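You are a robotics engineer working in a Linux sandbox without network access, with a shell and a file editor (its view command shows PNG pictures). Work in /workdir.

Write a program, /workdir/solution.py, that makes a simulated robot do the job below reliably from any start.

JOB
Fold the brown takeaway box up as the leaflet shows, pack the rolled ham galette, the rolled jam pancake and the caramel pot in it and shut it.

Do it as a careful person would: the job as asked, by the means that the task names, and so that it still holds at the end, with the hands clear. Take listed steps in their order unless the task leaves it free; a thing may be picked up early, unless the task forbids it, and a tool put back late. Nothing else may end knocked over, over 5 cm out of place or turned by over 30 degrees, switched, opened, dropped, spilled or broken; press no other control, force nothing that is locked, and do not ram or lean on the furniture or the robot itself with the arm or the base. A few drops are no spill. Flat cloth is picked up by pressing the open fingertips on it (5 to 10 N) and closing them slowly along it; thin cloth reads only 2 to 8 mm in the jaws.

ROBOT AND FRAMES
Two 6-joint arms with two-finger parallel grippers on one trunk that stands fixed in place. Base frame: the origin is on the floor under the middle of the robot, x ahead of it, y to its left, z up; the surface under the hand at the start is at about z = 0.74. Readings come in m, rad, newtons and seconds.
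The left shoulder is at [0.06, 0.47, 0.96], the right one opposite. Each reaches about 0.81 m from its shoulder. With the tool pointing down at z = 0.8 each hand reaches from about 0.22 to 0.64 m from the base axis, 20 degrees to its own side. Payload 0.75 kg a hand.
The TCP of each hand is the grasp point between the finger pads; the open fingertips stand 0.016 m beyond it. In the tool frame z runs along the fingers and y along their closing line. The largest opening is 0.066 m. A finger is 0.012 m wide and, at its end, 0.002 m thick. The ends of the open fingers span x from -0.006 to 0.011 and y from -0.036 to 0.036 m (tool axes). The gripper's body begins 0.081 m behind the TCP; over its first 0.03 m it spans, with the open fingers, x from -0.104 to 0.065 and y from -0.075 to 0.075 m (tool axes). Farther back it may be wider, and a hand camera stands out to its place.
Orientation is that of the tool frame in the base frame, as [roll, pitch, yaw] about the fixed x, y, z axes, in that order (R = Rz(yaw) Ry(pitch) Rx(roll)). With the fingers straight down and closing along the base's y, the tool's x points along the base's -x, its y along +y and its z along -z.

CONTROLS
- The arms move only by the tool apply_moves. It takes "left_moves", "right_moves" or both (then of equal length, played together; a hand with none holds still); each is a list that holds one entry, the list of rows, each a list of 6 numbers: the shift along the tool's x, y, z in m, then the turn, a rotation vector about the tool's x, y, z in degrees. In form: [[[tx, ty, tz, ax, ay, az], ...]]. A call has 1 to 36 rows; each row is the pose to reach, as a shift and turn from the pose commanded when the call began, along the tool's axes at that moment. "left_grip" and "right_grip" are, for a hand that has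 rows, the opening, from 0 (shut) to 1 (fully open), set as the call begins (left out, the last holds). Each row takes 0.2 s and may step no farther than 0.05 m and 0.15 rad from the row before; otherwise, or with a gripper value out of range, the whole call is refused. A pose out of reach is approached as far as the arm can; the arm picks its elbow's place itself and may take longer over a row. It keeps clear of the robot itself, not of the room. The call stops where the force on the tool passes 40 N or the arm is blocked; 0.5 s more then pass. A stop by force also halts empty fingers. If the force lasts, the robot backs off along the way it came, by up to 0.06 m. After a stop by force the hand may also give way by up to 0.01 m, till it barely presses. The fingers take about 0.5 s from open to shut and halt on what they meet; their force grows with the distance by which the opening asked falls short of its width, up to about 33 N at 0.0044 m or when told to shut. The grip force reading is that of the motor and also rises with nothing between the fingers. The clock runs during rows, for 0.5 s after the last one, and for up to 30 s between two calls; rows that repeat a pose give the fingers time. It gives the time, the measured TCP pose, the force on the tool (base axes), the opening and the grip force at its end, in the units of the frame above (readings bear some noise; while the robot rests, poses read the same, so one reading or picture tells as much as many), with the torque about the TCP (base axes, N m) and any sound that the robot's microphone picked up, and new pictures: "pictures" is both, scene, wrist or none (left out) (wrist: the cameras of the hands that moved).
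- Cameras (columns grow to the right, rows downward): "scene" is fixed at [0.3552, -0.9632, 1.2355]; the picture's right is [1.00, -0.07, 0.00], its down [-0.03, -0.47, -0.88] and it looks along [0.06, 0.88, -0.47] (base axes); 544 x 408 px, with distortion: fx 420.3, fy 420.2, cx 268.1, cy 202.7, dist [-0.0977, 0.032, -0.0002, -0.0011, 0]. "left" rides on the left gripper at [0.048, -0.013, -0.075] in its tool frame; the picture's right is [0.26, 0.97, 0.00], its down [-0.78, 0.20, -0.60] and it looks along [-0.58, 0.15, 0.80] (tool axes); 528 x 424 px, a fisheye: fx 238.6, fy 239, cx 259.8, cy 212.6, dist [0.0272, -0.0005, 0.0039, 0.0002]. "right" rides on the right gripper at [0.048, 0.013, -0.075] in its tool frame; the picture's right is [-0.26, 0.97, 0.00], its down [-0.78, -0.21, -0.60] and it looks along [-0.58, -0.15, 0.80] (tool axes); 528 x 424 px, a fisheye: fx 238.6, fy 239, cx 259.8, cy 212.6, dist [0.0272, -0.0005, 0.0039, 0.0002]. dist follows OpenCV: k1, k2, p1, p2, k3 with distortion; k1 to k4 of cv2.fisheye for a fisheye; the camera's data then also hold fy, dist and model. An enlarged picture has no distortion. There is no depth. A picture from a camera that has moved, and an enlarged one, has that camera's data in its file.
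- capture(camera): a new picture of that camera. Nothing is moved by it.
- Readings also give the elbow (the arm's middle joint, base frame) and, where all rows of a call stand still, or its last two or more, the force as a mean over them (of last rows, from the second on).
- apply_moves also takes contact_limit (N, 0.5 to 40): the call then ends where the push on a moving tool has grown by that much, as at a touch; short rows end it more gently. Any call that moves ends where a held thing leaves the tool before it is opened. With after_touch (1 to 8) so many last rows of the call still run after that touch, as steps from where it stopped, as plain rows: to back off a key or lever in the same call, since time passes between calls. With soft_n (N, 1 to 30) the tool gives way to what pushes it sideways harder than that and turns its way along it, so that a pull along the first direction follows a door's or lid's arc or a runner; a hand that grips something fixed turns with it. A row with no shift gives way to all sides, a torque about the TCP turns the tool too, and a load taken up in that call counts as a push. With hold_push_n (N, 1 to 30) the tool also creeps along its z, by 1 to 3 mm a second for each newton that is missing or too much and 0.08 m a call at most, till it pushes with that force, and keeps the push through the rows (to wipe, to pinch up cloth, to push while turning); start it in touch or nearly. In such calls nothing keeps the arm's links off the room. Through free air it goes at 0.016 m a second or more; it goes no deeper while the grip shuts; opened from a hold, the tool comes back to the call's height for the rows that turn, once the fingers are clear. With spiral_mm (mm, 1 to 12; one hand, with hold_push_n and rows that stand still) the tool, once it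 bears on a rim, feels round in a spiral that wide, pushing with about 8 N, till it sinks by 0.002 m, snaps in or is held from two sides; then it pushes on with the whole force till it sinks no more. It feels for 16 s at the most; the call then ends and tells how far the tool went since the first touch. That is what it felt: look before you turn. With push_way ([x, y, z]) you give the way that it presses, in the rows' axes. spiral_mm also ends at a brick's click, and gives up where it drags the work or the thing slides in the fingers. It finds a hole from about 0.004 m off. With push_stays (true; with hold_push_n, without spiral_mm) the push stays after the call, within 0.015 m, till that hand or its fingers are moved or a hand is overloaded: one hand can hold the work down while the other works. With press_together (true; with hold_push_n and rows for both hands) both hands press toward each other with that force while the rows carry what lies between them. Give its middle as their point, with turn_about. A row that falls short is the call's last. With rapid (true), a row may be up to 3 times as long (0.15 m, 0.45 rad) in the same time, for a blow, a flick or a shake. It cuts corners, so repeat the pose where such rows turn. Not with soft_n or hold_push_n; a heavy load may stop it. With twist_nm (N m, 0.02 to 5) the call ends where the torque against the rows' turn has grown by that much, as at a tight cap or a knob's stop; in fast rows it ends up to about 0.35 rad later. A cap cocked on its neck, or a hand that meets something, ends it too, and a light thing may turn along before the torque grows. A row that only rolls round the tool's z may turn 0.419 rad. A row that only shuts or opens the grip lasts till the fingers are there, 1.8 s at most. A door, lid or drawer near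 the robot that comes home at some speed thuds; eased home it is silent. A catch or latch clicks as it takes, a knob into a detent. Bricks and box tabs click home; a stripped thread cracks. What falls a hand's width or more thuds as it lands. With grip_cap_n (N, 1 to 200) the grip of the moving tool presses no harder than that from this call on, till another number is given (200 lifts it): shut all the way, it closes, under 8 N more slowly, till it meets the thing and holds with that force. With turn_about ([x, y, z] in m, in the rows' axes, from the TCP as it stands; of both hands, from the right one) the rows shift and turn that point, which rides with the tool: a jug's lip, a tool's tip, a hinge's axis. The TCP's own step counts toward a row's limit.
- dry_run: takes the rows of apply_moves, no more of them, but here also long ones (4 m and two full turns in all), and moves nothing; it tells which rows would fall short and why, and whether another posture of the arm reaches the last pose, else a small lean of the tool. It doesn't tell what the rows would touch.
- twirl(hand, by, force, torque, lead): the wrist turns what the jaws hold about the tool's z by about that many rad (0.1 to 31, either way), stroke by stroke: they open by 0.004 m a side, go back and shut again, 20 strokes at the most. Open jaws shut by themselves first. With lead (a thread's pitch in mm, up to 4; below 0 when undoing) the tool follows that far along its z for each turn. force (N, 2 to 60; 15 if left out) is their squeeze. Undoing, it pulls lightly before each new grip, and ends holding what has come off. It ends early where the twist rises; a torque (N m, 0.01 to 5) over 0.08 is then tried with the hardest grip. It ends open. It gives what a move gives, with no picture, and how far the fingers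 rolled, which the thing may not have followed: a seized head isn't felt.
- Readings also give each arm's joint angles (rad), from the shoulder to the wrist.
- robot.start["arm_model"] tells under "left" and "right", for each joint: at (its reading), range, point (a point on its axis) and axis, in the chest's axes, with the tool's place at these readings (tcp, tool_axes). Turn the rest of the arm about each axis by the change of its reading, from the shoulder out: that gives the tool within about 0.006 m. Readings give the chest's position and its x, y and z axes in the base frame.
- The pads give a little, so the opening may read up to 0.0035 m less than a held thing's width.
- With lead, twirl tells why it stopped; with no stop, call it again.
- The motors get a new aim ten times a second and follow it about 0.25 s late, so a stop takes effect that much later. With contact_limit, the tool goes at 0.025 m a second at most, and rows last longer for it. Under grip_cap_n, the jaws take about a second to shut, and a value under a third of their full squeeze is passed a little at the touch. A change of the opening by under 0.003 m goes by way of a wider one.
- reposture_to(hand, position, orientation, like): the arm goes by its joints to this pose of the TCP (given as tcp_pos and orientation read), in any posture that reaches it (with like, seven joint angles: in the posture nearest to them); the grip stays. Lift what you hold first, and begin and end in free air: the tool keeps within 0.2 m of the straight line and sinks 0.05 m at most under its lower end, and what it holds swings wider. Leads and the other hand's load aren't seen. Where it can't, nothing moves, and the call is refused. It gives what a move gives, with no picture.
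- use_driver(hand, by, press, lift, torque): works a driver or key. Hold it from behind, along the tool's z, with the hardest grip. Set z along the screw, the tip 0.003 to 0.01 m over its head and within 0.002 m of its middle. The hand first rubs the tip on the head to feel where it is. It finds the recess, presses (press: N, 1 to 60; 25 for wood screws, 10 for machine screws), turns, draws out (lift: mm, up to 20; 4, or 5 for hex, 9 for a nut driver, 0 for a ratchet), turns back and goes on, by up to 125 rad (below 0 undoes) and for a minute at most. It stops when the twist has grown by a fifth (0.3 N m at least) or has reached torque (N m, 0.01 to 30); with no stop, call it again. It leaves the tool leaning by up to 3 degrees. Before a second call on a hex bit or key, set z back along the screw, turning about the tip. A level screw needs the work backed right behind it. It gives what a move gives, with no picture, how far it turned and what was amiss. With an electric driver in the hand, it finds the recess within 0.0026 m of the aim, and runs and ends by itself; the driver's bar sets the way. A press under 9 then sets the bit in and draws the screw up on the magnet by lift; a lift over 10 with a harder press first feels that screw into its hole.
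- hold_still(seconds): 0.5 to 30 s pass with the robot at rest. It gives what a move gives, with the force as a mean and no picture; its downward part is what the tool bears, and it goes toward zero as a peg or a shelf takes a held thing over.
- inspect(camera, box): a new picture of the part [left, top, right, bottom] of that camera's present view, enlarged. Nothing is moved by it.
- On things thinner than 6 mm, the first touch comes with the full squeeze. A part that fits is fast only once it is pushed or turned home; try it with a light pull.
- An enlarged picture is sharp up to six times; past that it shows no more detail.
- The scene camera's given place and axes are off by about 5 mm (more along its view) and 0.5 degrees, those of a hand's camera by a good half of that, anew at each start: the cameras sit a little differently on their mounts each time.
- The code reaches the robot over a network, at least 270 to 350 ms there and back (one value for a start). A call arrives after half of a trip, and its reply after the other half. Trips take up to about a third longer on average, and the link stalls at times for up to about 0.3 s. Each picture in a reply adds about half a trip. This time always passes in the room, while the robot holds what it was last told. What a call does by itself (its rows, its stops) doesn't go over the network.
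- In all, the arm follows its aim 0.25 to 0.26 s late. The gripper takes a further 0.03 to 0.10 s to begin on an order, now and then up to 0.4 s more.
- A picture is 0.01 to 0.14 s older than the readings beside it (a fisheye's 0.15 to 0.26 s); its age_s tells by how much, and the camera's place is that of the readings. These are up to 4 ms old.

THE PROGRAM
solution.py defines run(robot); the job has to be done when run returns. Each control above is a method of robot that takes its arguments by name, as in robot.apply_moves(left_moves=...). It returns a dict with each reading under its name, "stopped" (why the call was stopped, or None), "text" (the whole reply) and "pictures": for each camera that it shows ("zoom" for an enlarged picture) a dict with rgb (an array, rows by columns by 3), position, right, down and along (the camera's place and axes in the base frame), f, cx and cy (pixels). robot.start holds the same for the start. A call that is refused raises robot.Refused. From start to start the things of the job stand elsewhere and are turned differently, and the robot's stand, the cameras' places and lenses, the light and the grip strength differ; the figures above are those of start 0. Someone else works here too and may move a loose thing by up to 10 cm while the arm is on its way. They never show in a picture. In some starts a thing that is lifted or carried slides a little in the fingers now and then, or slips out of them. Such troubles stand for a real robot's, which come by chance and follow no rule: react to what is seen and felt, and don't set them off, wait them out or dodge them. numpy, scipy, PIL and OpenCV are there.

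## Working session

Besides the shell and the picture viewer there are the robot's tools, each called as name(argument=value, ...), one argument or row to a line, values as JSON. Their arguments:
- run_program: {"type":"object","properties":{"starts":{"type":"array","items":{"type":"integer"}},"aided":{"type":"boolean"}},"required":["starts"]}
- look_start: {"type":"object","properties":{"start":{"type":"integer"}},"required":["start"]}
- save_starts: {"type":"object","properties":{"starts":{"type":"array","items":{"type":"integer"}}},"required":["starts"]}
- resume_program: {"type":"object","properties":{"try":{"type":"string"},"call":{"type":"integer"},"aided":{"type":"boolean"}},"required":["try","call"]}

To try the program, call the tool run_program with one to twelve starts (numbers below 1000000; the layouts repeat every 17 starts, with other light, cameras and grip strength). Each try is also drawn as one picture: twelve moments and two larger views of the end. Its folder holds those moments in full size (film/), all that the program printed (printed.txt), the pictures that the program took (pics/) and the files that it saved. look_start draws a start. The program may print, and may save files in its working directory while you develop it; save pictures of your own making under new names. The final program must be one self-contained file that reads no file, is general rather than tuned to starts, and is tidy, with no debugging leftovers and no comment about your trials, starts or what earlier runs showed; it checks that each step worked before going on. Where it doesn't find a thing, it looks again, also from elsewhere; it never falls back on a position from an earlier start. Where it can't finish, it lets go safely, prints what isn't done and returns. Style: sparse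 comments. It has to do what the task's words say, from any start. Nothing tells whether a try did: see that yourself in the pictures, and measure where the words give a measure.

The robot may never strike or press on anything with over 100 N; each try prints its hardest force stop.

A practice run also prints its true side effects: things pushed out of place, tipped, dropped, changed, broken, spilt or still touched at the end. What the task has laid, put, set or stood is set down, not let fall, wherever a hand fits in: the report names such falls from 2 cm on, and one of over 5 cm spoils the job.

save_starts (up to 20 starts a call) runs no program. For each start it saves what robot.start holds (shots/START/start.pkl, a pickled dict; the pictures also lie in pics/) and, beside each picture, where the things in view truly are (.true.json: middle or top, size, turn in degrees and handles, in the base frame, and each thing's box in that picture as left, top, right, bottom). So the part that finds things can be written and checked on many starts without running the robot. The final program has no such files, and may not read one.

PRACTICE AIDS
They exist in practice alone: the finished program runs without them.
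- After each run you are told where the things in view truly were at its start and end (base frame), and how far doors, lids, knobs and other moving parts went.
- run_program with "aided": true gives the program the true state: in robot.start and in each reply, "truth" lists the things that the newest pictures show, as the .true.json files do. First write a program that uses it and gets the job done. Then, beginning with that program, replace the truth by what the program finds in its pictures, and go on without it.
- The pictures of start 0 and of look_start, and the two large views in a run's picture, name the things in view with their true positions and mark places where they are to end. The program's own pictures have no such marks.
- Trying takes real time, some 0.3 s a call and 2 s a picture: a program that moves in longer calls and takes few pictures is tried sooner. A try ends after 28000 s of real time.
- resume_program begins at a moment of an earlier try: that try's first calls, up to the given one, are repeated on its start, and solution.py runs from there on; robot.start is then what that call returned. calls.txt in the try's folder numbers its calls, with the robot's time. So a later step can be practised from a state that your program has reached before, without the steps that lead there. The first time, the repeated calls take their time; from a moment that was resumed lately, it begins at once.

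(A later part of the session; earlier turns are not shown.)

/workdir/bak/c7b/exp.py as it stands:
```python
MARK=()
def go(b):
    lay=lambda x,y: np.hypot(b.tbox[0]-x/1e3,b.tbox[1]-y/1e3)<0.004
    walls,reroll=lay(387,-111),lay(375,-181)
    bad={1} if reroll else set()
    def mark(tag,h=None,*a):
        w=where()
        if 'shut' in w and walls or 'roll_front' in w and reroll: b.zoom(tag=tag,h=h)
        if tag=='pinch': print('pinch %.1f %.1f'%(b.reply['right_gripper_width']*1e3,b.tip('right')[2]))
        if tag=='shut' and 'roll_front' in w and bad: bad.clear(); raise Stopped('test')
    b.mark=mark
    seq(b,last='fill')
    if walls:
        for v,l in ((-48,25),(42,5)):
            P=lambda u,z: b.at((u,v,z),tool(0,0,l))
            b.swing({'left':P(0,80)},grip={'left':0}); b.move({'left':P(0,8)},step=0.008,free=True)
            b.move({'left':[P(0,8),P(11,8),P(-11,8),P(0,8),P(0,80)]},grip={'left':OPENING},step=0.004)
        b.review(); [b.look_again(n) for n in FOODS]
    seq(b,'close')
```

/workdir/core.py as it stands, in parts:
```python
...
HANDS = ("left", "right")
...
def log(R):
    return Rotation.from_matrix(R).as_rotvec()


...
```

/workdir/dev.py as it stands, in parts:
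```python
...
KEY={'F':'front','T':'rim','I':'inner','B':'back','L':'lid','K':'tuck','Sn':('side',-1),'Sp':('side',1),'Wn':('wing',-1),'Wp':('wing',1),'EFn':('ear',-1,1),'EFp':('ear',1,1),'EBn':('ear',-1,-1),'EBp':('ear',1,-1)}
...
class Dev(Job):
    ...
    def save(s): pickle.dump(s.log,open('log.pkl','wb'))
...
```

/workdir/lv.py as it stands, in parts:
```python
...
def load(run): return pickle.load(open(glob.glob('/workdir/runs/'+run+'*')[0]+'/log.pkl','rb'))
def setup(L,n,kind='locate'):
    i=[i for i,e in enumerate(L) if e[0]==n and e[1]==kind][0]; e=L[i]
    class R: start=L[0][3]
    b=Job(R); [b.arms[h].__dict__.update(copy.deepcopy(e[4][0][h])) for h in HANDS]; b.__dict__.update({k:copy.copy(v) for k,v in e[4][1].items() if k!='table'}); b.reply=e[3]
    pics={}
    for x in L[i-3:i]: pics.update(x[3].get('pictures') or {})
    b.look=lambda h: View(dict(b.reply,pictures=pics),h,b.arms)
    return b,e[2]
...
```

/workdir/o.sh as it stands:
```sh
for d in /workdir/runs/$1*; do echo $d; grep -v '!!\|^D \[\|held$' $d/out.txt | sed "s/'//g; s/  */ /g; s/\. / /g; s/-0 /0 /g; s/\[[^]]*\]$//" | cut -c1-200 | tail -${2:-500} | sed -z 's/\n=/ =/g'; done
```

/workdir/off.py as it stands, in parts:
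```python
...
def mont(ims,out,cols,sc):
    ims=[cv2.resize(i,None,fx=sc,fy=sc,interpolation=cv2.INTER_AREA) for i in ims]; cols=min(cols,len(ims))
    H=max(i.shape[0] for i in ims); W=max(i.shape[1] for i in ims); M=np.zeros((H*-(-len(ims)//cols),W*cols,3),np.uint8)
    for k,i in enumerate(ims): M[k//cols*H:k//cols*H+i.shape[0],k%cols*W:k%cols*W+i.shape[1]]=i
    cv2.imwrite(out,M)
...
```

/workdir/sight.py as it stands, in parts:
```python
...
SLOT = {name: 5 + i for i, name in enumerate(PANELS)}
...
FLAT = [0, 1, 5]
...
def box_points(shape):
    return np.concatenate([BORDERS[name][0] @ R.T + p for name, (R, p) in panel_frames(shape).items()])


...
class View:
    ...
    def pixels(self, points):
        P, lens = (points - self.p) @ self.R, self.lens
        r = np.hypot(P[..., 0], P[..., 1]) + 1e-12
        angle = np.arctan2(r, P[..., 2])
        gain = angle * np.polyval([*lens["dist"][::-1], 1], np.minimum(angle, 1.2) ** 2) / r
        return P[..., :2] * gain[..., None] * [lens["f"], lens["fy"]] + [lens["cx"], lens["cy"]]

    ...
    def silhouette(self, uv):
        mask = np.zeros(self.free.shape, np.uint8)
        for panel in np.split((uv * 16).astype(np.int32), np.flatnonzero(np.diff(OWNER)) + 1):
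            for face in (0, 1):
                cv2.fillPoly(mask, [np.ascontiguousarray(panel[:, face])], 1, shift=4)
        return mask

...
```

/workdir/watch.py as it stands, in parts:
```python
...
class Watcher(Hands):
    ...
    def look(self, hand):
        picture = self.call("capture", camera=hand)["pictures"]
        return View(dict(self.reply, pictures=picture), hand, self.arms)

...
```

```bash
cd /workdir; cat food.py dev.py exp.py; cat lv.py
```

```text
def placed(place, pose, height=0.0, tilt=0.0):
    """A tool pose given in the frame of a thing that lies at this place."""
    B = rz(place[2]) @ rx(tilt)
    return np.array([*place[:2], TABLE + height]) + B @ pose[0], B @ pose[1]


def food_points(name, place):
    half, wide, height = FOODS[name]
    grid = np.mgrid[-half:half:complex(0, half // 0.004), -wide:wide:7j, height:1].reshape(3, -1).T
    if name == "pot":
        grid = grid[np.hypot(grid[:, 0], grid[:, 1]) < 1.1 * wide]
    return grid @ rz(place[2]).T + [*place[:2], TABLE]


def grasp(offset, lean, jaws):
    R = tool(jaws, lean)
    return np.array([offset, 0, 3.5 + 5 * np.sin(rad(lean))]) / 1000 - R @ TIP, R


def wrap(angle, period=2 * np.pi):
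    return (angle + period / 2) % period - period / 2


class Packer(Folder):
    """Moves the food with the left hand."""

    def find_food(self, views=()):
        left = self.arms["left"]
        lookouts = [(0.36, 0.24, 90), (0.36, 0.04, 90), (0.5, 0.32, 0), (0.33, 0.26, 0), (0.38, 0.1, -70), (0.42, 0.12, 160)]
        views = list(views)
        while True:
            if views:
                mosaic = Mosaic(views, self.shape, (0.16, -0.3), (0.84, 0.56))
                self.food = {name: mosaic.find(name) for name in FOODS}
                if all(place is not None for place in self.food.values()):
                    return mosaic
            if not lookouts:
                raise Failed("not all of the food was found")
            x, y, jaws = lookouts.pop(0)
            self.rise("left", 150)
            self.swing({"left": (np.array([x, y, TABLE + 0.22]), tool(jaws))}, grip={"left": OPENING}, wait=1)
            views.append(self.look(left.hand))

    def look_again(self, name):
        """Whether the thing still lies where it was thought to."""
        old = self.food[name]
        new = Mosaic([self.look("left")], self.shape, old[:2] - 0.17, old[:2] + 0.17).find(name)
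        if new is None:
            self.find_food()
            return False
        new[2] = old[2] + (name != "pot") * wrap(new[2] - old[2], np.pi)
        self.food[name] = new
        return np.linalg.norm(new[:2] - old[:2]) < 0.012 and abs(new[2] - old[2]) < 0.15

    def obstacles(self, but):
        things = [food_points(name, place) for name, place in self.food.items() if name != but]
        return KDTree(np.vstack([*things, card_points(self.shape), box_points(self.shape)[:, 1]]))

    def fits(self, pose, width, obstacles):
        arm = self.arms["left"]
        q = arm.solve(*pose)
        if arm.room(q) < 0.04 or q[4] < 0.12:
            return False
        *centres, radii = arm.balls(q, width).T
        above_platform = np.hypot(np.maximum(centres[0] - 0.185, 0), np.maximum(centres[2] - 0.845, 0))
        return ((obstacles.query(np.transpose(centres))[0] - radii).min() > -0.002 and (above_platform > radii).all()
                and (centres[2] - radii)[2 * len(FINGER):].min() > TABLE + 0.012)

    def stretch(self, pose):
        arm = self.arms["left"]
        return 1000 * max(np.linalg.norm(pose[0] - arm.tool * pose[1][:, 2] - arm.shoulder) - 0.55, 0)

    def grasps(self, name, obstacles):
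        """The ways to take the thing, best first: cost, turn of the thing's frame, and the tool's pose in that frame."""
        turns, offsets = (range(0, 360, 15), [0]) if name == "pot" else ((0, 180), (0, 15, 30, 42))
        stages = (0, OPENING), (0, 2 * FOODS[name][1]), (0.09, OPENING)
        for offset, lean in sorted(product(offsets, range(0, 57, 8)), key=sum):
            for turn, jaws in product(rad(turns), (90, 270)):
                place, hold = self.food[name] + [0, 0, turn], grasp(offset - 0.1 * lean, lean, jaws)
                if all(self.fits(placed(place, hold, z), width, obstacles) for z, width in stages):
                    yield offset + lean + self.stretch(placed(place, hold)), turn, hold

    def plan(self, name, goals):
        """How to bring the thing to the first of the goals (place, height, tilt) that the arm can serve."""
        obstacles = self.obstacles(name)
        grasps = list(islice(self.grasps(name, obstacles), 200))
        width = 2 * FOODS[name][1] + 0.005
        for place, height, tilt in goals:
            options = []
            for (cost, turn, hold), half in product(grasps, (0, np.pi)):
                begin = self.food[name] + [0, 0, turn]
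                way = wrap(place[2] + half - begin[2])
                end = np.array([*place[:2], begin[2] + way])
                options.append((cost + 5 * abs(way) + self.stretch(placed(end, hold)), turn, hold, begin, end))
            for _, turn, hold, begin, end in sorted(options, key=lambda option: option[0]):
                lean = tilt * np.cos(end[2] - place[2])
                if (self.fits(placed(end, hold, height, lean), width, obstacles)
                        and all(self.fits(placed(p, hold, 0.08), width, obstacles) for p in np.linspace(begin, end, 40))):
                    return turn, hold, end, height, lean

    def follow_box(self, *places):
        """Measures the box anew; its contents and the given places move along with it."""
        before, inside = self.box, list(filter(self.packed, FOODS))
        self.locate()
        moved = lambda place: rz(self.box[2] - before[2]) @ (place - before) + self.box
        self.food.update({name: moved(self.food[name]) for name in inside})
        return list(map(moved, places))

    def slide(self, name, place, lift):
        """How far the carried thing has slid along the pads."""
        seen = Mosaic([self.look("left")], self.shape, place[:2] - 0.11, place[:2] + 0.11, lift).find(name)
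        along = rz(place[2]) @ U
        distance = 0 if seen is None else (seen - place) @ along
        return along * distance * (abs(distance) > 0.006)

    def carry(self, name, turn, hold, end, height, tilt):
        h, size = "left", 2 * FOODS[name][1]
        holding = lambda: self.width(h) > size - 0.022
        self.rise(h, 100)
        self.swing({h: placed(self.food[name] + [0, 0, turn], hold, 0.09)}, grip={h: OPENING}, wait=1)
        if not self.look_again(name):
            return
        begin = self.food[name] + [0, 0, turn]
        way, things = np.linspace(begin, end, 10), self.obstacles(name).data
        passed = KDTree(np.vstack([food_points(name, p) for p in way])[:, :2]).query(things[:, :2])[0] < 0.02
        lift = things[passed, 2].max(initial=TABLE) - TABLE + 0.016
        self.move({h: placed(begin, hold, 0.03)}, free=True)
        self.move({h: [placed(begin, hold, z) for z in (0.004, 0)]}, step=0.008)
        self.move({h: placed(begin, hold)}, grip={h: 0}, grip_cap_n=12, wait=4)
        self.mark("gripped", h)
        try:
            if not holding():
                raise Stopped(f"the {name} was missed")
            self.move({h: [placed(p, hold, lift, t) for p, t in zip(way, np.linspace(0, tilt, 10))]}, carrying=True, free=True)
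            if height:
                end, = self.follow_box(end)
            grip = end - self.slide(name, way[-1], lift)
            self.mark("over", h)
            self.move({h: [placed(grip, hold, z, tilt) for z in (lift, height + 0.008, height + 0.002, height)]},
                      carrying=True, step=0.01)
        except Stopped:
            end = np.append(self.arms[h].tip()[:2], end[2])
            if holding():
                end = begin
                self.rise(h, 1000 * lift + 5)
                self.move({h: [placed(begin, hold, z) for z in (lift, 0.008, 0)]}, step=0.012)
        self.mark("down", h)
        self.food[name] = end
        p, R = self.arms[h].pose(self.arms[h].aim)
        self.move({h: (p, R)}, grip={h: size + 0.007}, grip_cap_n=200, wait=2)
        self.rise(h, 95)
        self.rise(h, 115, grip={h: OPENING}, wait=1)
        self.look_again(name)

    def rake(self, name):
        """Hooks the shut fingers behind the nearer end of a thing that is out of reach and draws it in."""
        h, place, obstacles = "left", self.food[name], self.obstacles(name)
        half, wide, height = FOODS[name]
        home = unit((self.arms[h].shoulder - [*place[:2], 0]) * [1, 1, 0]) @ rz(place[2])
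        pull = home if name == "pot" else V * np.sign(home[1])
        hook = U * np.sign(home[0]) * (half - wide) - pull * (wide + 0.016) + UP * height / 2
        for lean in range(28, 57, 4):
            R = rz(np.arctan2(home[1], home[0])) @ tool(270, lean)
            path = [placed(place, (hook + d - R @ TIP, R)) for d in (0.03 * UP, 0 * UP, 0.04 * pull, 0.04 * pull + 0.05 * home)]
            if all(self.fits(pose, 0, obstacles) for pose in path[:3]):
                self.rise(h, 100)
                self.swing({h: (path[0][0] - 0.08 * path[0][1][:, 2], path[0][1])}, grip={h: 0})
                self.move({h: path}, step=0.008)
                self.mark("raked", h)
                self.rise(h, 130, grip={h: OPENING}, wait=1)
                return self.look_again(name)
        raise Failed(f"the {name} is out of reach")

    def gap(self, name, spot):
        """Distance to the other food if the thing lay at this spot."""
        others = np.vstack([food_points(n, p) for n, p in self.food.items() if n != name])
        return KDTree(others[:, :2]).query(food_points(name, spot)[:, :2])[0].min()

    def park(self, name, taken, limit):
        """Lays the thing on bare table within easy reach, clear of the taken points and of the other food."""
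        here = self.food[name]
        far = lambda spot: np.linalg.norm(spot[:2] - self.arms["left"].shoulder[:2])
        grid = product(np.arange(0.28, 0.62, 0.015), np.arange(0.09, 0.4, 0.015), rad(range(0, 180, 30)))
        spots = [np.array(spot) for spot in grid if far(spot) < limit]
        spots.sort(key=lambda p: np.linalg.norm(p[:2] - here[:2]) + 0.02 * abs(wrap(p[2] - here[2], np.pi)) + 2 * max(far(p), 0.52))

        def free(spot, room):
            points = food_points(name, spot)[:, :2]
            return self.table.query(points)[0].max() < 0.004 and taken.query(points)[0].min() > 0.022 and self.gap(name, spot) > room

        plan = self.plan(name, islice(((spot, 0, 0) for room in (0.04, 0.025) for spot in spots if free(spot, room)), 30))
        if plan:
            self.carry(name, *plan)
        else:
            self.rake(name)

    def clear_table(self, taken):
        for _ in range(12):
            names = [name for name, place in self.food.items() if taken.query(food_points(name, place)[:, :2])[0].min() < 0.015]
            if not names:
                return
            self.park(names[0], taken, 0.6)
        raise Failed("the food could not be moved out of the way")

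    def packed(self, name):
        u, v, _ = self.local(food_points(name, self.food[name])).T
        return np.abs(u).max() < 98 and -90 < v.min() and v.max() < 83

    def pack(self, name):
        side = {"galette": 1, "pancake": -1, "pot": 0}[name]
        grid = sorted(product(range(-51, 52, 17), [-4] if side else range(-45, 46, 15)), key=lambda p: np.hypot(p[0] - 51 * side, p[1]))
        for _ in range(10):
            if self.packed(name):
                return
            goals = [(rz(self.box[2]) @ (u / 1000, v / 1000, np.pi / 2 * abs(side)) + self.box,
                      0.003 + abs(side * u) / 17000, -abs(side) * rad(u / 5)) for u, v in grid]
            plan = self.plan(name, [goal for goal in goals if self.gap(name, goal[0]) > 0.002] or goals)
            if plan:
                self.carry(name, *plan)
            else:
                self.park(name, KDTree(card_points(self.shape)[:, :2] + [0, 0.025]), 0.53)
        raise Failed(f"the {name} is not in the box")
import pickle, copy, os, re, time, traceback
np.set_printoptions(precision=4,suppress=True,linewidth=170,legacy='1.25')
SHORT={'front wall':'F','wall top':'T','inner wall':'I','right side':'Sn','left side':'Sp','right front ear':'EFn','left front ear':'EFp','back wall':'B','right back ear':'EBn','left back ear':'EBp','lid':'L','right lid wing':'Wn','left lid wing':'Wp','lid flap':'K'}
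KEY={'F':'front','T':'rim','I':'inner','B':'back','L':'lid','K':'tuck','Sn':('side',-1),'Sp':('side',1),'Wn':('wing',-1),'Wp':('wing',1),'EFn':('ear',-1,1),'EFp':('ear',1,1),'EBn':('ear',-1,-1),'EBp':('ear',1,-1)}
FOODN={'rolled ham galette':'galette','rolled jam pancake':'pancake','caramel pot':'pot'}
def angles(r):
    return {SHORT[x['name'][19:]]:round(x['now']) for x in r.get('truth') or [] if x['name'][19:] in SHORT}
def foods(r):
    return {FOODN[x['name']]:(*x['centre'],x['yaw'],x['tilt']) for x in r.get('truth') or [] if x['name'] in FOODN}
def true_box(r):
    T={x['name'][19:]:x for x in r.get('truth') or [] if x['name'].startswith('brown')}
    ref={'':(0,0),'front wall':(0,84),'right side':(-94,0),'left side':(94,0),'back wall':(0,-84)}
    ks=[k for k in ref if k in T]
    if len(ks)<2: return None
    A=np.array([complex(*ref[k]) for k in ks])*1e-3;B=np.array([complex(*T[k]['pivot' if k else 'centre'][:2]) for k in ks])
    a=np.angle(((B-B.mean())*np.conj(A-A.mean())).sum()); c=B.mean()-A.mean()*np.exp(1j*a)
    return np.array([c.real,c.imag,a])
def where(): return '/'.join([f.name for f in traceback.extract_stack() if f.name not in('move','swing','play','run','<module>','settle','where','send','call','go','look','dry','main','rise','locate','mark','seq','<lambda>','<listcomp>','anchor','_run_code','_run_module_as_main')][-2:])
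class Dev(Job):
    def __init__(s,robot):
        super().__init__(robot); s.tbox=true_box(robot.start); s.n=0; s.ang=angles(robot.start); s.tfood=foods(robot.start); s.shown={}
        s.log=[(0,'start',{},robot.start,None,None)]; s.scene=robot.start.get('pictures',{}).get('scene')
    def state(s):
        if DRY: return
        x=copy.deepcopy(({h:a.__dict__ for h,a in s.arms.items()},{k:v for k,v in s.__dict__.items() if k not in('robot','arms','log','reply','scene','views','table') and not callable(v)}))
        x[1]['table']=s.__dict__.get('table'); return x
    def call(s,name,**k):
        try: r=super().call(name,**k); s.n+=1
        except Exception as e: print('REFUSED',s.n,name,repr(e)[:200]); raise
        b=true_box(r)
        if b is not None: s.tbox=s.map(b)
        s.ang.update(angles(r)); s.tfood.update({k:s.mapf(f) for k,f in foods(r).items()})
        s.log.append((s.n,name,k,{a:b for a,b in r.items() if a!='pictures' or name!='inspect'},s.state(),where()))
        for l in r['text'].split('\n'):
            if 'out of reach' in l or not re.match(r'(left|right|chest|time|stops so far|[0-9.]+ times|$|taken|[Aa] new|[Nn]ew pic)',l): print('   >>',s.n,where().split('/')[-1],'held' if 'held thing' in l else l[:100])
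        return r
    def play(s,rows,**k):
        n=max(map(len,rows.values())); g=k.get('grip') or {}; m={}
        for i in range(n):
            Q={h:rows[h][min(i,len(rows[h])-1)][0] if h in rows else a.aim for h,a in s.arms.items()}
            Bs={h:a.balls(Q[h],max(a.width,g.get(h,0))) for h,a in s.arms.items()}
            A,B=Bs.values(); c={'arms':(np.linalg.norm(A[:,None,:3]-B[:,:3],axis=2)-A[:,None,3]-B[:,3]).min()}
            for h in rows:
                A=Bs[h]; c[h[0]+'table']=(A[42:,2]-A[42:,3]).min()-0.743
                c[h[0]+'plat']=(np.hypot(np.maximum(A[:,0]-0.18,0),np.maximum(np.abs(A[:,2]-0.80)-0.03,0))-A[:,3]).min()
                c[h[0]+'room']=s.arms[h].room(Q[h])/4
            m={k_:min(v,m.get(k_,9)) for k_,v in c.items()}
        bad={k_:int(v*1e3) for k_,v in m.items() if v<(0.012 if 'room' not in k_ else 0.03)}
        if bad: print('  !!',s.n+1,where(),bad)
        if DRY and min(v for k_,v in m.items() if 'room' in k_)<0:
            for h in rows: print('     q',h,min((q for q,_ in rows[h]),key=s.arms[h].room).round(2)); s.arms[h].room=lambda q:1
            r=super().play(rows,**k)
            for h in rows: del s.arms[h].room
            return r
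        return super().play(rows,**k)
    def resume(s,d,n):
        L=pickle.load(open(f'/workdir/runs/{d}/log.pkl','rb')); e=[x for x in L if x[0]==n][-1]
        [s.arms[h].__dict__.update(e[4][0][h]) for h in HANDS]; s.__dict__.update(e[4][1]); s.log=[L[0]]; s.scene=L[0][3]['pictures']['scene']
        if DRY: s.robot.r={k:v for k,v in e[3].items() if k!='truth'}
        s.anchor()
    def mark(s,tag,h=None,pt=TIP,at=(0,0,60),rad=0.17):
        if MARK is True or any(m in where() for m in MARK): s.zoom(at,rad,tag=(tag,s.reply[h+'_gripper_width']) if h else tag,h=h,pt=pt)
    def point(s,tag=''):
        s.log.append((s.n,'point',{},{k:v for k,v in s.reply.items() if k!='pictures'},s.state(),tag)); print('=%d'%s.n,tag)
    def save(s): pickle.dump(s.log,open('log.pkl','wb'))
    def tip(s,h,pt=TIP):
        p,R=s.arms[h].pose(); return np.round(rz(s.tbox[2]).T@(p+R@pt-[*s.tbox[:2],0.74])*1e3,1)
    def changed(s):
        o={k:v for k,v in s.ang.items() if abs(v-s.shown.get(k,0))>2}; s.shown.update(o); return ' '.join('%s%d'%kv for kv in o.items())
    def zoom(s,uvz=(0,0,30),rad=0.2,tag='',h=None,pt=TIP):
        if DRY: return
        c=s.scene; d=s.at(uvz,np.eye(3),np.zeros(3))[0]-c['position']; z=d@c['along']
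        u=d@c['right']/z*c['f']+c['cx']; v=d@c['down']/z*c['f']+c['cy']; k=rad/z*c['f']
        r=s.call('inspect',camera='scene',box=[int(max(0,u-k)),int(max(0,v-k*.75)),int(min(544,u+k)),int(min(408,v+k*.75))])
        im=r['pictures']['zoom']['rgb'][:,:,::-1].copy(); cv2.putText(im,str(tag),(3,35),0,0.6,(0,255,0),2); cv2.imwrite('z%03d.png'%s.n,im)
        print('#%d'%s.n,tag,s.changed(),'box',np.round(s.tbox*[1e3,1e3,57.3],1),*((s.tip(h,pt),s.reply[h+'_ft_force']) if h else ()))
    def survey(s):
        v=s.calibration_views() if DRY else super().survey()
        s.gauge()
        for x in v if not DRY else (): x.p,x.R=x.place()
        return v
    def locate(s,*outcomes):
        if DRY:
            for k,a in (outcomes or [{}])[0].items(): s.shape[SLOT[k]]=a
            return
        before=s.shape.copy(); f=None
        try: f=super().locate(*outcomes)
        finally:
            s.log.append((s.n,'locate',dict(hands=HANDS,bent=outcomes,before=before,tbox=s.tbox,ang=dict(s.ang)),{k:v for k,v in s.reply.items() if k!='pictures'},s.state(),where()))
            e=rz(-s.tbox[2])@(s.box-s.tbox)*[1e3,1e3,57.3]; now={**angles(s.log[-3][3]),**angles(s.log[-2][3])}
            off={k:(round(s.shape[SLOT[KEY[k]]]),a) for k,a in now.items() if abs(s.shape[SLOT[KEY[k]]]-a)>(12 if k[0] in 'EIT' else 7)}
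            ch=s.changed()
            if ch or off or not f or f.share<0.85 or np.abs(e*[1,1,2.5]).max()>2: print('L%d'%s.n,ch,'@%d %d %.0f'%tuple(s.tbox*[1e3,1e3,57.3]),'e %.0f %.0f %.1f'%tuple(e),'%d %.2f'%(f.hit.sum(),f.share) if f and f.share<0.9 else '' if f else 'LOST',off or '')
        return f
    def width(s,h):
        if not DRY: return super().width(h)
        w=where()
        return 0.046 if '_ear' in w and 'fold' not in w and 'front' not in w and 'back' not in w else 0.045 if 'carry' in w else 0.0084 if h=='left' else 0.002
    def holds(s,h):
        return super().holds(h) and (not DRY or s.arms[h].tip(s.arms[h].aim)[2]<0.77 and np.abs(s.local(s.arms[h].tip(s.arms[h].aim))).max()>70)
    def find_food(s,views=()):
        if not DRY: return super().find_food(views)
        s.food={k:np.array([f[0],f[1],rad(f[3])]) for k,f in s.tfood.items()}
        class M:
            xy=np.moveaxis(np.mgrid[0.16:0.8:CELL,-0.3:0.56:CELL],0,-1)
            def bare(f): return M.xy[...,1]<s.tbox[1]+0.5
        return M
    def look_again(s,name,*hands):
        if DRY: return True
        r=super().look_again(name,*hands); t=s.tfood[name]; e=s.food[name]-[t[0],t[1],rad(t[3])]
        print('F%d'%s.n,name,'true',np.round(np.array(t)*[1e3,1e3,1e3,1,1]).astype(int),'uv',np.round(rz(-s.tbox[2])[:2,:2]@(t[:2]-s.tbox[:2])*1e3),'err %d %d %d'%(e[0]*1e3,e[1]*1e3,np.degrees(wrap(e[2],np.pi))*(name!='pot')),r); return r
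    def carry(s,name,turn,hold,end,height,tilt):
        print('D carry',name,np.round(s.food[name]*[1e3,1e3,57.3]),'->',np.round(end*[1e3,1e3,57.3]),'lean %d off %d'%(np.degrees(np.arccos(-hold[1][2,2])),(hold[0]+hold[1]@TIP)[0]*1e3),'cpu %d'%time.process_time())
        super().carry(name,turn,hold,end,height,tilt)
    def slide(s,name,place,lift):
        if DRY: return 0
        v=s.look('left'); seen=Mosaic([v],s.shape,place[:2]-0.11,place[:2]+0.11,lift).find(name); t=s.tfood[name]; a=rz(place[2])@U
        s.look=lambda h:v
        try: r=super().slide(name,place,lift)
        finally: del s.look
        print('S%d'%s.n,'seen',None if seen is None else round((seen-place)@a*1e3),'true %.0f z %.0f tilt %d'%((t[:2]-place[:2])@a[:2]*1e3,(t[2]-TABLE-lift)*1e3,t[4])); return r
    def rake(s,name):
        print('D rake',name); super().rake(name)
        if DRY:
            p=s.food[name]; home=(s.arms['left'].shoulder-[*p[:2],0])@rz(p[2]); s.food[name]=p+rz(p[2])@V*np.sign(home[1])*0.012+UP*0.5*np.sign(home[0]*home[1])
    def sweep_blank(s,goal):
        print('D sweep',s.box); super().sweep_blank(goal)
        if DRY: s.box=s.box+goal*0.5
    def gauge(s):
        """maps the truth into the calibrated frame (diagnostics only)"""
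        if DRY or 'G' in s.__dict__: return
        print('gauge',*np.round((s.tbox-s.box)*[1e3,1e3,57.3],1)); s.G=s.tbox,s.box; s.tbox=s.box; s.tfood={k:s.mapf(f) for k,f in s.tfood.items()}
    def map(s,p):
        if 'G' not in s.__dict__: return np.array(p)
        t,c=s.G; return rz(c[2]-t[2])@(np.array(p)-t)+c
    def mapf(s,f):
        p=s.map([f[0],f[1],rad(f[3])]); return p[0],p[1],f[2],np.degrees(p[2]),f[4]
MARK=();HELP=True
DRY=bool(os.environ.get('DRY'))
class Fake:
    def __init__(s,n):
        import json
        s.start=pickle.load(open(f'/workdir/shots/{n}/start.pkl','rb')); s.r=dict(s.start)
        s.start['truth']=sum((json.load(open(f'/workdir/shots/{n}/pics/000_{c}.true.json'))['things'] for c in('scene','left','right')),[])
    def __getattr__(s,name):
        def f(**k):
            s.r=dict(s.r,stopped=None,text='time'); s.r['time']+=1+0.2*max(len(k.get(h+'_moves',[[]])[0]) for h in HANDS)
            for h,a in s.b.arms.items():
                p,R=a.chain(a.aim)[:2]; s.r[h+'_tcp_pos']=p; s.r[h+'_orientation']=Rotation.from_matrix(R).as_euler('xyz'); s.r[h+'_gripper_width']=0.045 if k.get('grip_cap_n')==12 else a.width; s.r[h+'_ft_force']=s.r[h+'_ft_torque']=[0,0,0]
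            return s.r
        return f
NAMES='set up,far side,near side,far front ear,near front ear,front wall,inner wall,far back ear,near back ear,back wall,far wing,near wing,tuck,fill,close'.split(',')
def seq(b,first='set up',last=''):
    on=False
    for name,(_,f) in zip(NAMES,b.stages()):
        on|=name==first
        if on: b.attempt(f); b.point(name)
        if name==last: break
def dry():
    global search,View
    View=lambda *a: None
    for n in eval(os.environ['DRY']):
        print('D start',n); r=Fake(n); r.b=b=Dev(r)
        search=lambda *a: np.r_[b.tbox[:2],TABLE,0,0,b.tbox[2],np.zeros(14)]
        go(b); print('D time',round(r.r['time']))
def run(robot):
    b=Dev(robot)
    import contextlib
    with open('out.txt','w',buffering=1) as f, contextlib.redirect_stdout(f):
        try: go(b)
        except Exception as e: print('EXC',b.n,repr(e),[f.name+':'+f.line[:60] for f in traceback.extract_tb(e.__traceback__) if f.name not in('run','move','play','call','_answer','go','send')])
        finally: b.save()
MARK=()
def go(b):
    seq(b); print('D lid',b.angle('back'),b.angle('lid'),b.clicks)
# lv.py RUN n1,n2.. [refit]: draws the views of these locate calls
exec(open('/workdir/off.py').read()); exec(open('/workdir/dev.py').read())
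def load(run): return pickle.load(open(glob.glob('/workdir/runs/'+run+'*')[0]+'/log.pkl','rb'))
def setup(L,n,kind='locate'):
    i=[i for i,e in enumerate(L) if e[0]==n and e[1]==kind][0]; e=L[i]
    class R: start=L[0][3]
    b=Job(R); [b.arms[h].__dict__.update(copy.deepcopy(e[4][0][h])) for h in HANDS]; b.__dict__.update({k:copy.copy(v) for k,v in e[4][1].items() if k!='table'}); b.reply=e[3]
    pics={}
    for x in L[i-3:i]: pics.update(x[3].get('pictures') or {})
    b.look=lambda h: View(dict(b.reply,pictures=pics),h,b.arms)
    return b,e[2]
if __name__=='__main__':
    L=load(sys.argv[1]); ims=[]
    for n in eval(sys.argv[2]+','):
        b,k=setup(L,n); print(n,{a:(round(b.shape[SLOT[KEY[a]]]),t) for a,t in k['ang'].items() if abs(b.shape[SLOT[KEY[a]]]-t)>4})
        ims+=[draw(b.look(h),b.shape,f'{n} {h}',True) for h in k['hands']]
    mont(ims,'/tmp/m.png',2 if len(ims)<5 else 3,1 if len(ims)<5 else 0.8)
```

```bash
cd /workdir; sh o.sh 075_start54 60 | cut -c1-220; python3 lv.py 075_start54 294,305
```

```text
/workdir/runs/075_start54
L235 @370 -60 1 e -1 -2 -0.1 162 0.80 
L241 @365 -28 0 e 0 -2 -0.0 116 0.76 
L249 EBp90 @367 -28 0 e 0 -2 0.0 102 0.73  =249 far back ear
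L252 @367 -28 0 e 0 -2 0.2 101 0.72 
L260 EBn90 @367 -28 0 e 0 -2 0.0 97 0.72  =260 near back ear
L263 @368 -28 0 e 0 -2 0.0 109 0.77 
L274 @369 -27 1 e -1 -1 0.1 153 0.75  =274 back wall
L278 I88 @364 -27 0 e -1 -1 -0.1 154 0.78 
L294 B88 Wp93 @356 -28 -2 e 7 0 1.8 LOST {Wp: (1, 93)}
L305 B37 @356 -28 -2 e 7 0 1.6 LOST {Wp: (1, 93), B: (27, 37)}
L316 @356 -28 -2 e 0 0 -0.2 314 0.81  =316 far wing
L319 @356 -28 -2 e 0 -1 -0.1 164 0.71 {Wp: (81, 93)}
L325 @388 -28 6 e -1 -2 0.1 134 0.56 {L: (17, 0)}
L341 B40 @389 -29 5 e -1 -2 -0.0 197 0.83  =341 near wing
L345 @367 -27 0 e 0 -2 -0.1 LOST 
D stop the box is not seen
L356 T90 @367 -25 0 e 0 0 0.1 296 0.64 {K: (41, 1), Wn: (119, 0)} =356 tuck
L361 @367 -25 0 e 0 0 -0.1 302 0.62 {K: (44, 1), Wn: (126, 0)}
D carry galette [457 138 150.] -> [418 -30 90.] lean 24 off -2 cpu 41
F364 galette true [455 141 752 150 0] uv [ 89 166.] err 2 -3 0 True
L370 @367 -25 0 e 0 0 -0.1 289 0.74 {K: (48, 1)}
S371 seen -12 true 2 z 13 tilt 10
F376 galette true [417 -13 755 91 0] uv [50 11.] err 0 -8 0 True
D carry pancake [280 260 180.] -> [316 -30 90.] lean 7 off 0 cpu 43
F379 pancake true [282 260 752 0 0] uv [-81 285.] err 0 0 0 True
F386 pancake true [271 200 752 0 0] uv [-93 226.] err 0 0 0 False
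D carry pancake [272 199 180.] -> [316 -30 90.] lean 7 off 0 cpu 44
F389 pancake true [271 200 752 0 0] uv [-92 226.] err 1 0 0 True
L395 @367 -24 1 e 0 0 -0.2 178 0.51 {K: (49, 1)}
S396 seen -10 true 3 z 16 tilt 11
F401 pancake true [315 -17 755 -89 0] uv [-52 8.] err 1 -4 0 True
D carry pot [460 239 0.] -> [367 -25 181.] lean 15 off -1 cpu 45
F404 pot true [ 460 241 749 -180 0] uv [ 97 264.] err 0 -1 0 True
L410 @367 -24 1 e -1 0 -0.2 236 0.64 {K: (49, 1)}
S411 seen None true 1 z 10 tilt 0
F416 pot true [ 365 -25 752 -176 0] uv [-2 0.] err 2 -2 0 True
L418 @367 -24 1 e -1 0 -0.0 307 0.72 {K: (49, 1)}
F419 galette true [417 -13 755 91 0] uv [50 11.] err 1 -1 0 True
F420 pancake true [315 -17 755 -89 0] uv [-52 8.] err -1 -2 0 True
F421 pot true [ 365 -25 752 -176 0] uv [-2 0.] err 2 -1 0 True =421 fill
L424 @367 -24 1 e -1 -1 -0.2 346 0.87 {K: (49, 1)}
L430 I91 @364 -25 0 e 0 -1 -0.4 232 0.68 {K: (50, 1)}
L451 B78 L46 K-31 @371 -16 3 e 1 0 -0.1 204 0.61 {K: (59, -31), L: (57, 46), Wn: (123, -1), Wp: (100, 91)}
L454 @371 -16 3 e -2 -2 -0.1 130 0.79 {K: (47, -31), Wn: (123, -1)}
L460 @370 -26 0 e 1 -2 -0.1 107 0.82 {K: (33, -31)}
L481 B81 T87 L51 K-34 @378 -32 -1 e -2 0 0.2 319 0.74 {K: (82, -34), Wn: (123, -1)}
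L484 @378 -32 -1 e -1 -1 0.1 184 0.82 {K: (87, -34)}
L490 B50 @370 -26 1 e -1 -1 0.1 152 0.81 {K: (90, -34)}
L511 B82 Wp90 @377 -31 1 e -2 0 -0.0 299 0.68 {K: (79, -36), Wn: (123, -1)}
L514 @377 -31 1 e -1 -1 -0.1 187 0.83 {K: (84, -36)}
L520 B50 I95 @369 -26 1 e -1 -1 0.3 151 0.81 {K: (88, -36)}
L541 B81 @376 -31 2 e -1 0 -0.1 210 0.53 {K: (56, -36), L: (40, 52), Wn: (123, -1), Wp: (83, 90)}
EXC 541 Failed(the card does not stay as folded) 
294 {'B': (27, 88), 'Wp': (1, 93), 'L': (4, 0)}
305 {'B': (27, 37), 'Wp': (1, 93), 'L': (4, 0)}
```

View /tmp/m.png

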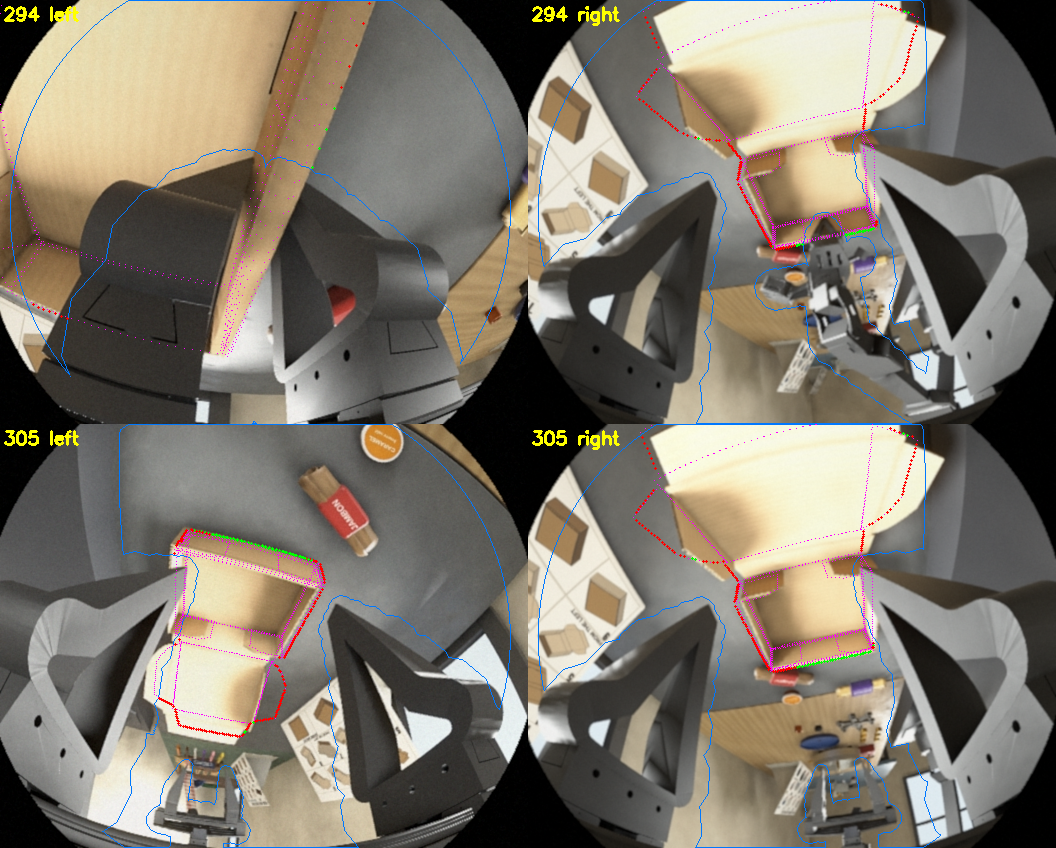

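```bash
cd /workdir; cat off.py | head -40; cat > t.py <<'E'
exec(open('/workdir/lv.py').read().split("if __name__")[0])
L=load('075_start54'); ims=[]
for n in (305,341):
    b,k=setup(L,n)
    for h in HANDS:
        v=b.look(h); raw=v.lens['rgb']
        print(n,h,b.arms[h].grey, 'burnt frac',[(raw[...,c]>248).mean().round(3) for c in range(3)])
        w=np.clip(v.warmth*2+60,0,255).astype(np.uint8); ims.append(cv2.cvtColor(w,cv2.COLOR_GRAY2BGR))
        if n==305 and h=='right':
            print(raw[60,100:160:3])
            print(v.warmth[60,100:160:3].round())
mont(ims,'/tmp/m.png',2,1)
E
python3 t.py
```

```text
import pickle,time,glob,json,sys
for f in 'core sight watch steps food job'.split(): exec(open(f'/workdir/{f}.py').read())
np.set_printoptions(precision=3,suppress=True,linewidth=170,legacy='1.25')
def mont(ims,out,cols,sc):
    ims=[cv2.resize(i,None,fx=sc,fy=sc,interpolation=cv2.INTER_AREA) for i in ims]; cols=min(cols,len(ims))
    H=max(i.shape[0] for i in ims); W=max(i.shape[1] for i in ims); M=np.zeros((H*-(-len(ims)//cols),W*cols,3),np.uint8)
    for k,i in enumerate(ims): M[k//cols*H:k//cols*H+i.shape[0],k%cols*W:k%cols*W+i.shape[1]]=i
    cv2.imwrite(out,M)
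def draw(v,shape=None,tag='',all_=False):
    im=v.lens['rgb'][:,:,::-1].copy()
    cv2.drawContours(im,cv2.findContours(v.free.astype(np.uint8),cv2.RETR_LIST,cv2.CHAIN_APPROX_NONE)[0],-1,(255,120,0),1)
    if shape is not None:
        P=box_points(shape); idx,n,e,f=v.edges(P,3); uv=v.pixels(P[idx])
        if all_:
            for u in v.pixels(P[:,1]): cv2.circle(im,tuple(int(x) for x in np.round(u)),0,(255,0,255),-1)
        for u,ee,nn,ff in zip(uv,e,n,f): cv2.circle(im,tuple(int(x) for x in np.round(u)),1,(0,255,0) if ff and abs((u-ee)@nn)<1.5 else (0,0,255),-1)
    cv2.putText(im,str(tag),(3,20),0,0.6,(0,255,255),2)
    return im
def mkview(r,h,arms):
    for k,a in arms.items(): a.q=a.ik(*read_pose(r,k))
    return View(r,h,arms)
305 left [134.6835 135.2544 131.0828] burnt frac [0.0, 0.0, 0.0]
305 right [163.2868 165.3308 161.8912] burnt frac [0.03, 0.022, 0.0]
[[108 106 100]
 [107 104  99]
 [107 104  99]
 [106 105  98]
 [105 104  99]
 [106 105  98]
 [106 105  99]
 [107 106 101]
 [110 108 103]
 [110 109 103]
 [112 110 105]
 [114 111 105]
 [117 111 102]
 [129 114  92]
 [235 226 195]
 [249 243 209]
 [247 241 207]
 [250 243 207]
 [249 240 203]
 [251 243 204]]
[ 7.  7.  7.  7.  6.  6.  6.  6.  6.  6.  7.  8. 16. 36. 38. 57. 39. 63. 65. 69.]
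341 left [134.6835 135.2544 131.0828] burnt frac [0.0, 0.0, 0.0]
341 right [163.2868 165.3308 161.8912] burnt frac [0.138, 0.091, 0.0]
```

View /tmp/m.png

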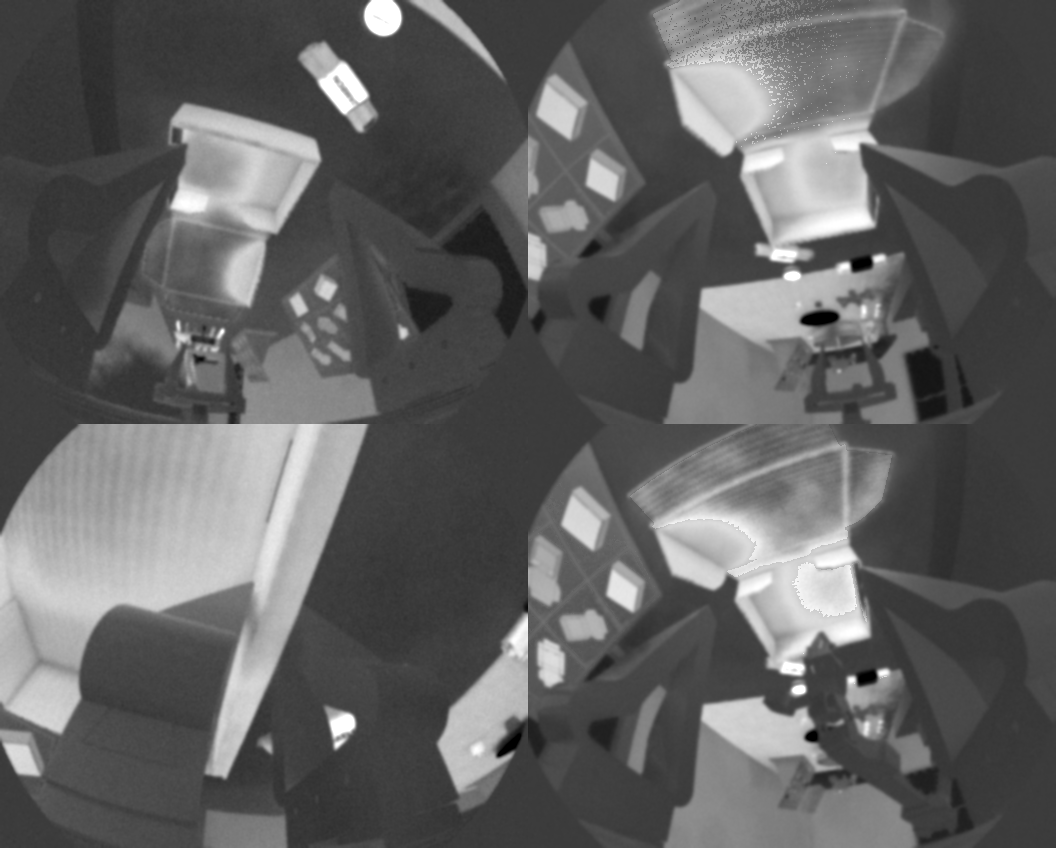

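```bash
cd /workdir; cat > ex.py <<'E'
# extracts all locate cases of the given runs into light pickles
exec(open('/workdir/lv.py').read().split("if __name__")[0])
os.makedirs('/tmp/cases',exist_ok=True)
for d in sorted(sum((glob.glob('/workdir/runs/'+a+'*') for a in sys.argv[1:]),[])):
    if not os.path.exists(d+'/log.pkl'): continue
    L=pickle.load(open(d+'/log.pkl','rb')); out=[]
    for h in HANDS:
        P=[e[3]['pictures'][h]['rgb'] for e in L if h in (e[3].get('pictures') or {})]
        top=np.array([[np.percentile(cv2.GaussianBlur(p,(0,0),1.5)[...,c],99.8) for c in range(3)] for p in P[::3]])
        out.append('%s G top %s'%(h,np.percentile(top[:,1],[0,25,50,75,100]).round()))
    print(d[-12:],len(L),*out)
E
python3 ex.py 074 075; du -sh runs/075*|head -3; free -g|head -2
```

```text
/074_start19 483 left G top [233. 249. 254. 255. 255.] right G top [225. 245. 253. 254. 255.]
/074_start24 537 left G top [222. 242. 254. 255. 255.] right G top [196. 225. 232. 241. 250.]
/074_start27 465 left G top [252. 255. 255. 255. 255.] right G top [240. 252. 254. 255. 255.]
/074_start30 460 left G top [255. 255. 255. 255. 255.] right G top [213. 234. 245. 249. 255.]
/074_start31 459 left G top [238. 255. 255. 255. 255.] right G top [232. 245. 252. 254. 254.]
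/074_start32 460 left G top [236. 254. 255. 255. 255.] right G top [223. 242. 250. 255. 255.]
/074_start33 471 left G top [239. 255. 255. 255. 255.] right G top [223. 244. 252. 254. 255.]
/074_start35 461 left G top [222. 250. 255. 255. 255.] right G top [237. 254. 255. 255. 255.]
/074_start39 450 left G top [222. 238. 246. 250. 255.] right G top [226. 236. 241. 254. 255.]
/074_start45 475 left G top [232. 242. 253. 254. 255.] right G top [231. 253. 254. 255. 255.]
/075_start51 464 left G top [241. 255. 255. 255. 255.] right G top [233. 243. 250. 254. 255.]
/075_start54 611 left G top [211. 227. 237. 244. 255.] right G top [222. 240. 249. 255. 255.]
/075_start55 459 left G top [207. 230. 239. 243. 255.] right G top [245. 254. 254. 255. 255.]
/075_start57 34 left G top [255. 255. 255. 255. 255.] right G top [245. 250. 253. 255. 255.]
/075_start59 473 left G top [250. 254. 255. 255. 255.] right G top [215. 226. 236. 242. 252.]
/075_start60 479 left G top [210. 252. 255. 255. 255.] right G top [219. 222. 229. 236. 254.]
/075_start63 495 left G top [210. 226. 235. 245. 255.] right G top [208. 240. 248. 254. 255.]
/075_start65 474 left G top [223. 249. 254. 255. 255.] right G top [208. 219. 232. 240. 254.]
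132M	runs/075_start51
160M	runs/075_start54
136M	runs/075_start55
               total        used        free      shared  buff/cache   available
Mem:               3           0           1           0           1           3
```

```bash
cd /workdir; df -h /tmp /workdir | tail -2; cat > ex.py <<'E'
# extracts all locate cases of the given runs into light pickles
exec(open('/workdir/lv.py').read().split("if __name__")[0])
os.makedirs('/tmp/cases',exist_ok=True)
for d in sorted(sum((glob.glob('/workdir/runs/'+a+'*') for a in sys.argv[1:]),[])):
    if not os.path.exists(d+'/log.pkl'): continue
    L=pickle.load(open(d+'/log.pkl','rb')); out=[L[0]]
    for i,e in enumerate(L):
        if e[1]=='locate':
            e[4][1].pop('table',None)
            out+=[(*x[:3],{k:v for k,v in x[3].items() if k in('pictures','truth')} if x[1]=='capture' else {},None,None) for x in L[i-3:i]]+[e]
    pickle.dump(out,open('/tmp/cases/'+d.split('/')[-1][:11]+'.pkl','wb'))
E
python3 ex.py 074 075; du -sh /tmp/cases
cat > t.py <<'E'
exec(open('/workdir/lv.py').read().split("if __name__")[0])
def true_shape(b,k):
    s=b.shape.copy(); s[FLAT]=k['tbox']
    for a,t in k['ang'].items(): s[SLOT[KEY[a]]]=t
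    return s
D=[]
for f in sorted(glob.glob('/tmp/cases/*.pkl')):
    L=pickle.load(open(f,'rb'))
    for e in [e for e in L if e[1]=='locate' and e[4]][::3]:
        b,k=setup(L,e[0])
        for h in HANDS:
            v=b.look(h); m=v.silhouette(v.pixels(box_points(true_shape(b,k)))); m2=v.silhouette(v.pixels(box_points(b.shape)))
            rgb=cv2.GaussianBlur(v.lens['rgb'].astype(np.float32),(0,0),0.8)*(v.arm.grey.mean()/v.arm.grey)
            fr=cv2.erode(v.free,np.ones((9,9)))>0
            inn=(cv2.erode(m&m2,np.ones((15,15)))>0)&fr; out=(cv2.dilate(m|m2,np.ones((61,61)))>0)&~(cv2.dilate(m|m2,np.ones((21,21)))>0)&fr
            top=np.percentile(rgb[fr][:,1],99.5)
            for lab,mm in((1,inn),(0,out)):
                p=rgb[mm]
                if len(p)>500: p=p[np.random.randint(len(p),size=400)]; D.append(np.c_[p,np.full((400,3),[top,lab,int(f[-6:-4])])])
np.save('/tmp/px.npy',np.vstack(D))
E
sed -i 's/i=\[i for i,e in enumerate(L) if e\[0\]==n and e\[1\]==kind\]\[0\]/i=[i for i,e in enumerate(L) if e[0]==n and e[1]==kind and e[4]][0]/' lv.py; time python3 t.py
cat > t2.py <<'E'
import numpy as np,cv2
D=np.load('/tmp/px.npy'); ims=[]
for x in (D[:,1],D[:,1]/D[:,3]*250):
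    im=np.zeros((180,280,3))
    for lab,c in((1,1),(0,2)):
        m=D[:,4]==lab; H=np.histogram2d(D[m,0]-D[m,2],x[m],(np.arange(-40,141),np.arange(0,281)))[0]; im[...,c]=np.log1p(H)*45
    im=cv2.resize(im.clip(0,255).astype(np.uint8)[::-1],None,fx=2,fy=2,interpolation=0)
    for g in range(0,280,50): cv2.line(im,(2*g,0),(2*g,360),(120,60,60),1); cv2.putText(im,str(g),(2*g,355),0,.4,(255,255,255))
    for w in range(0,140,20): cv2.line(im,(0,2*(140-w)),(560,2*(140-w)),(120,60,60),1); cv2.putText(im,str(w),(0,2*(140-w)),0,.4,(255,255,255))
    ims.append(im)
cv2.imwrite('/tmp/m.png',np.hstack(ims))
E
python3 t2.py
```

```text
/dev/vda        252G  7.3G   74G   9% /
/dev/vda        252G  7.3G   74G   9% /
1.1G	/tmp/cases
real	0m10.703s
user	0m10.576s
sys	0m0.261s
```

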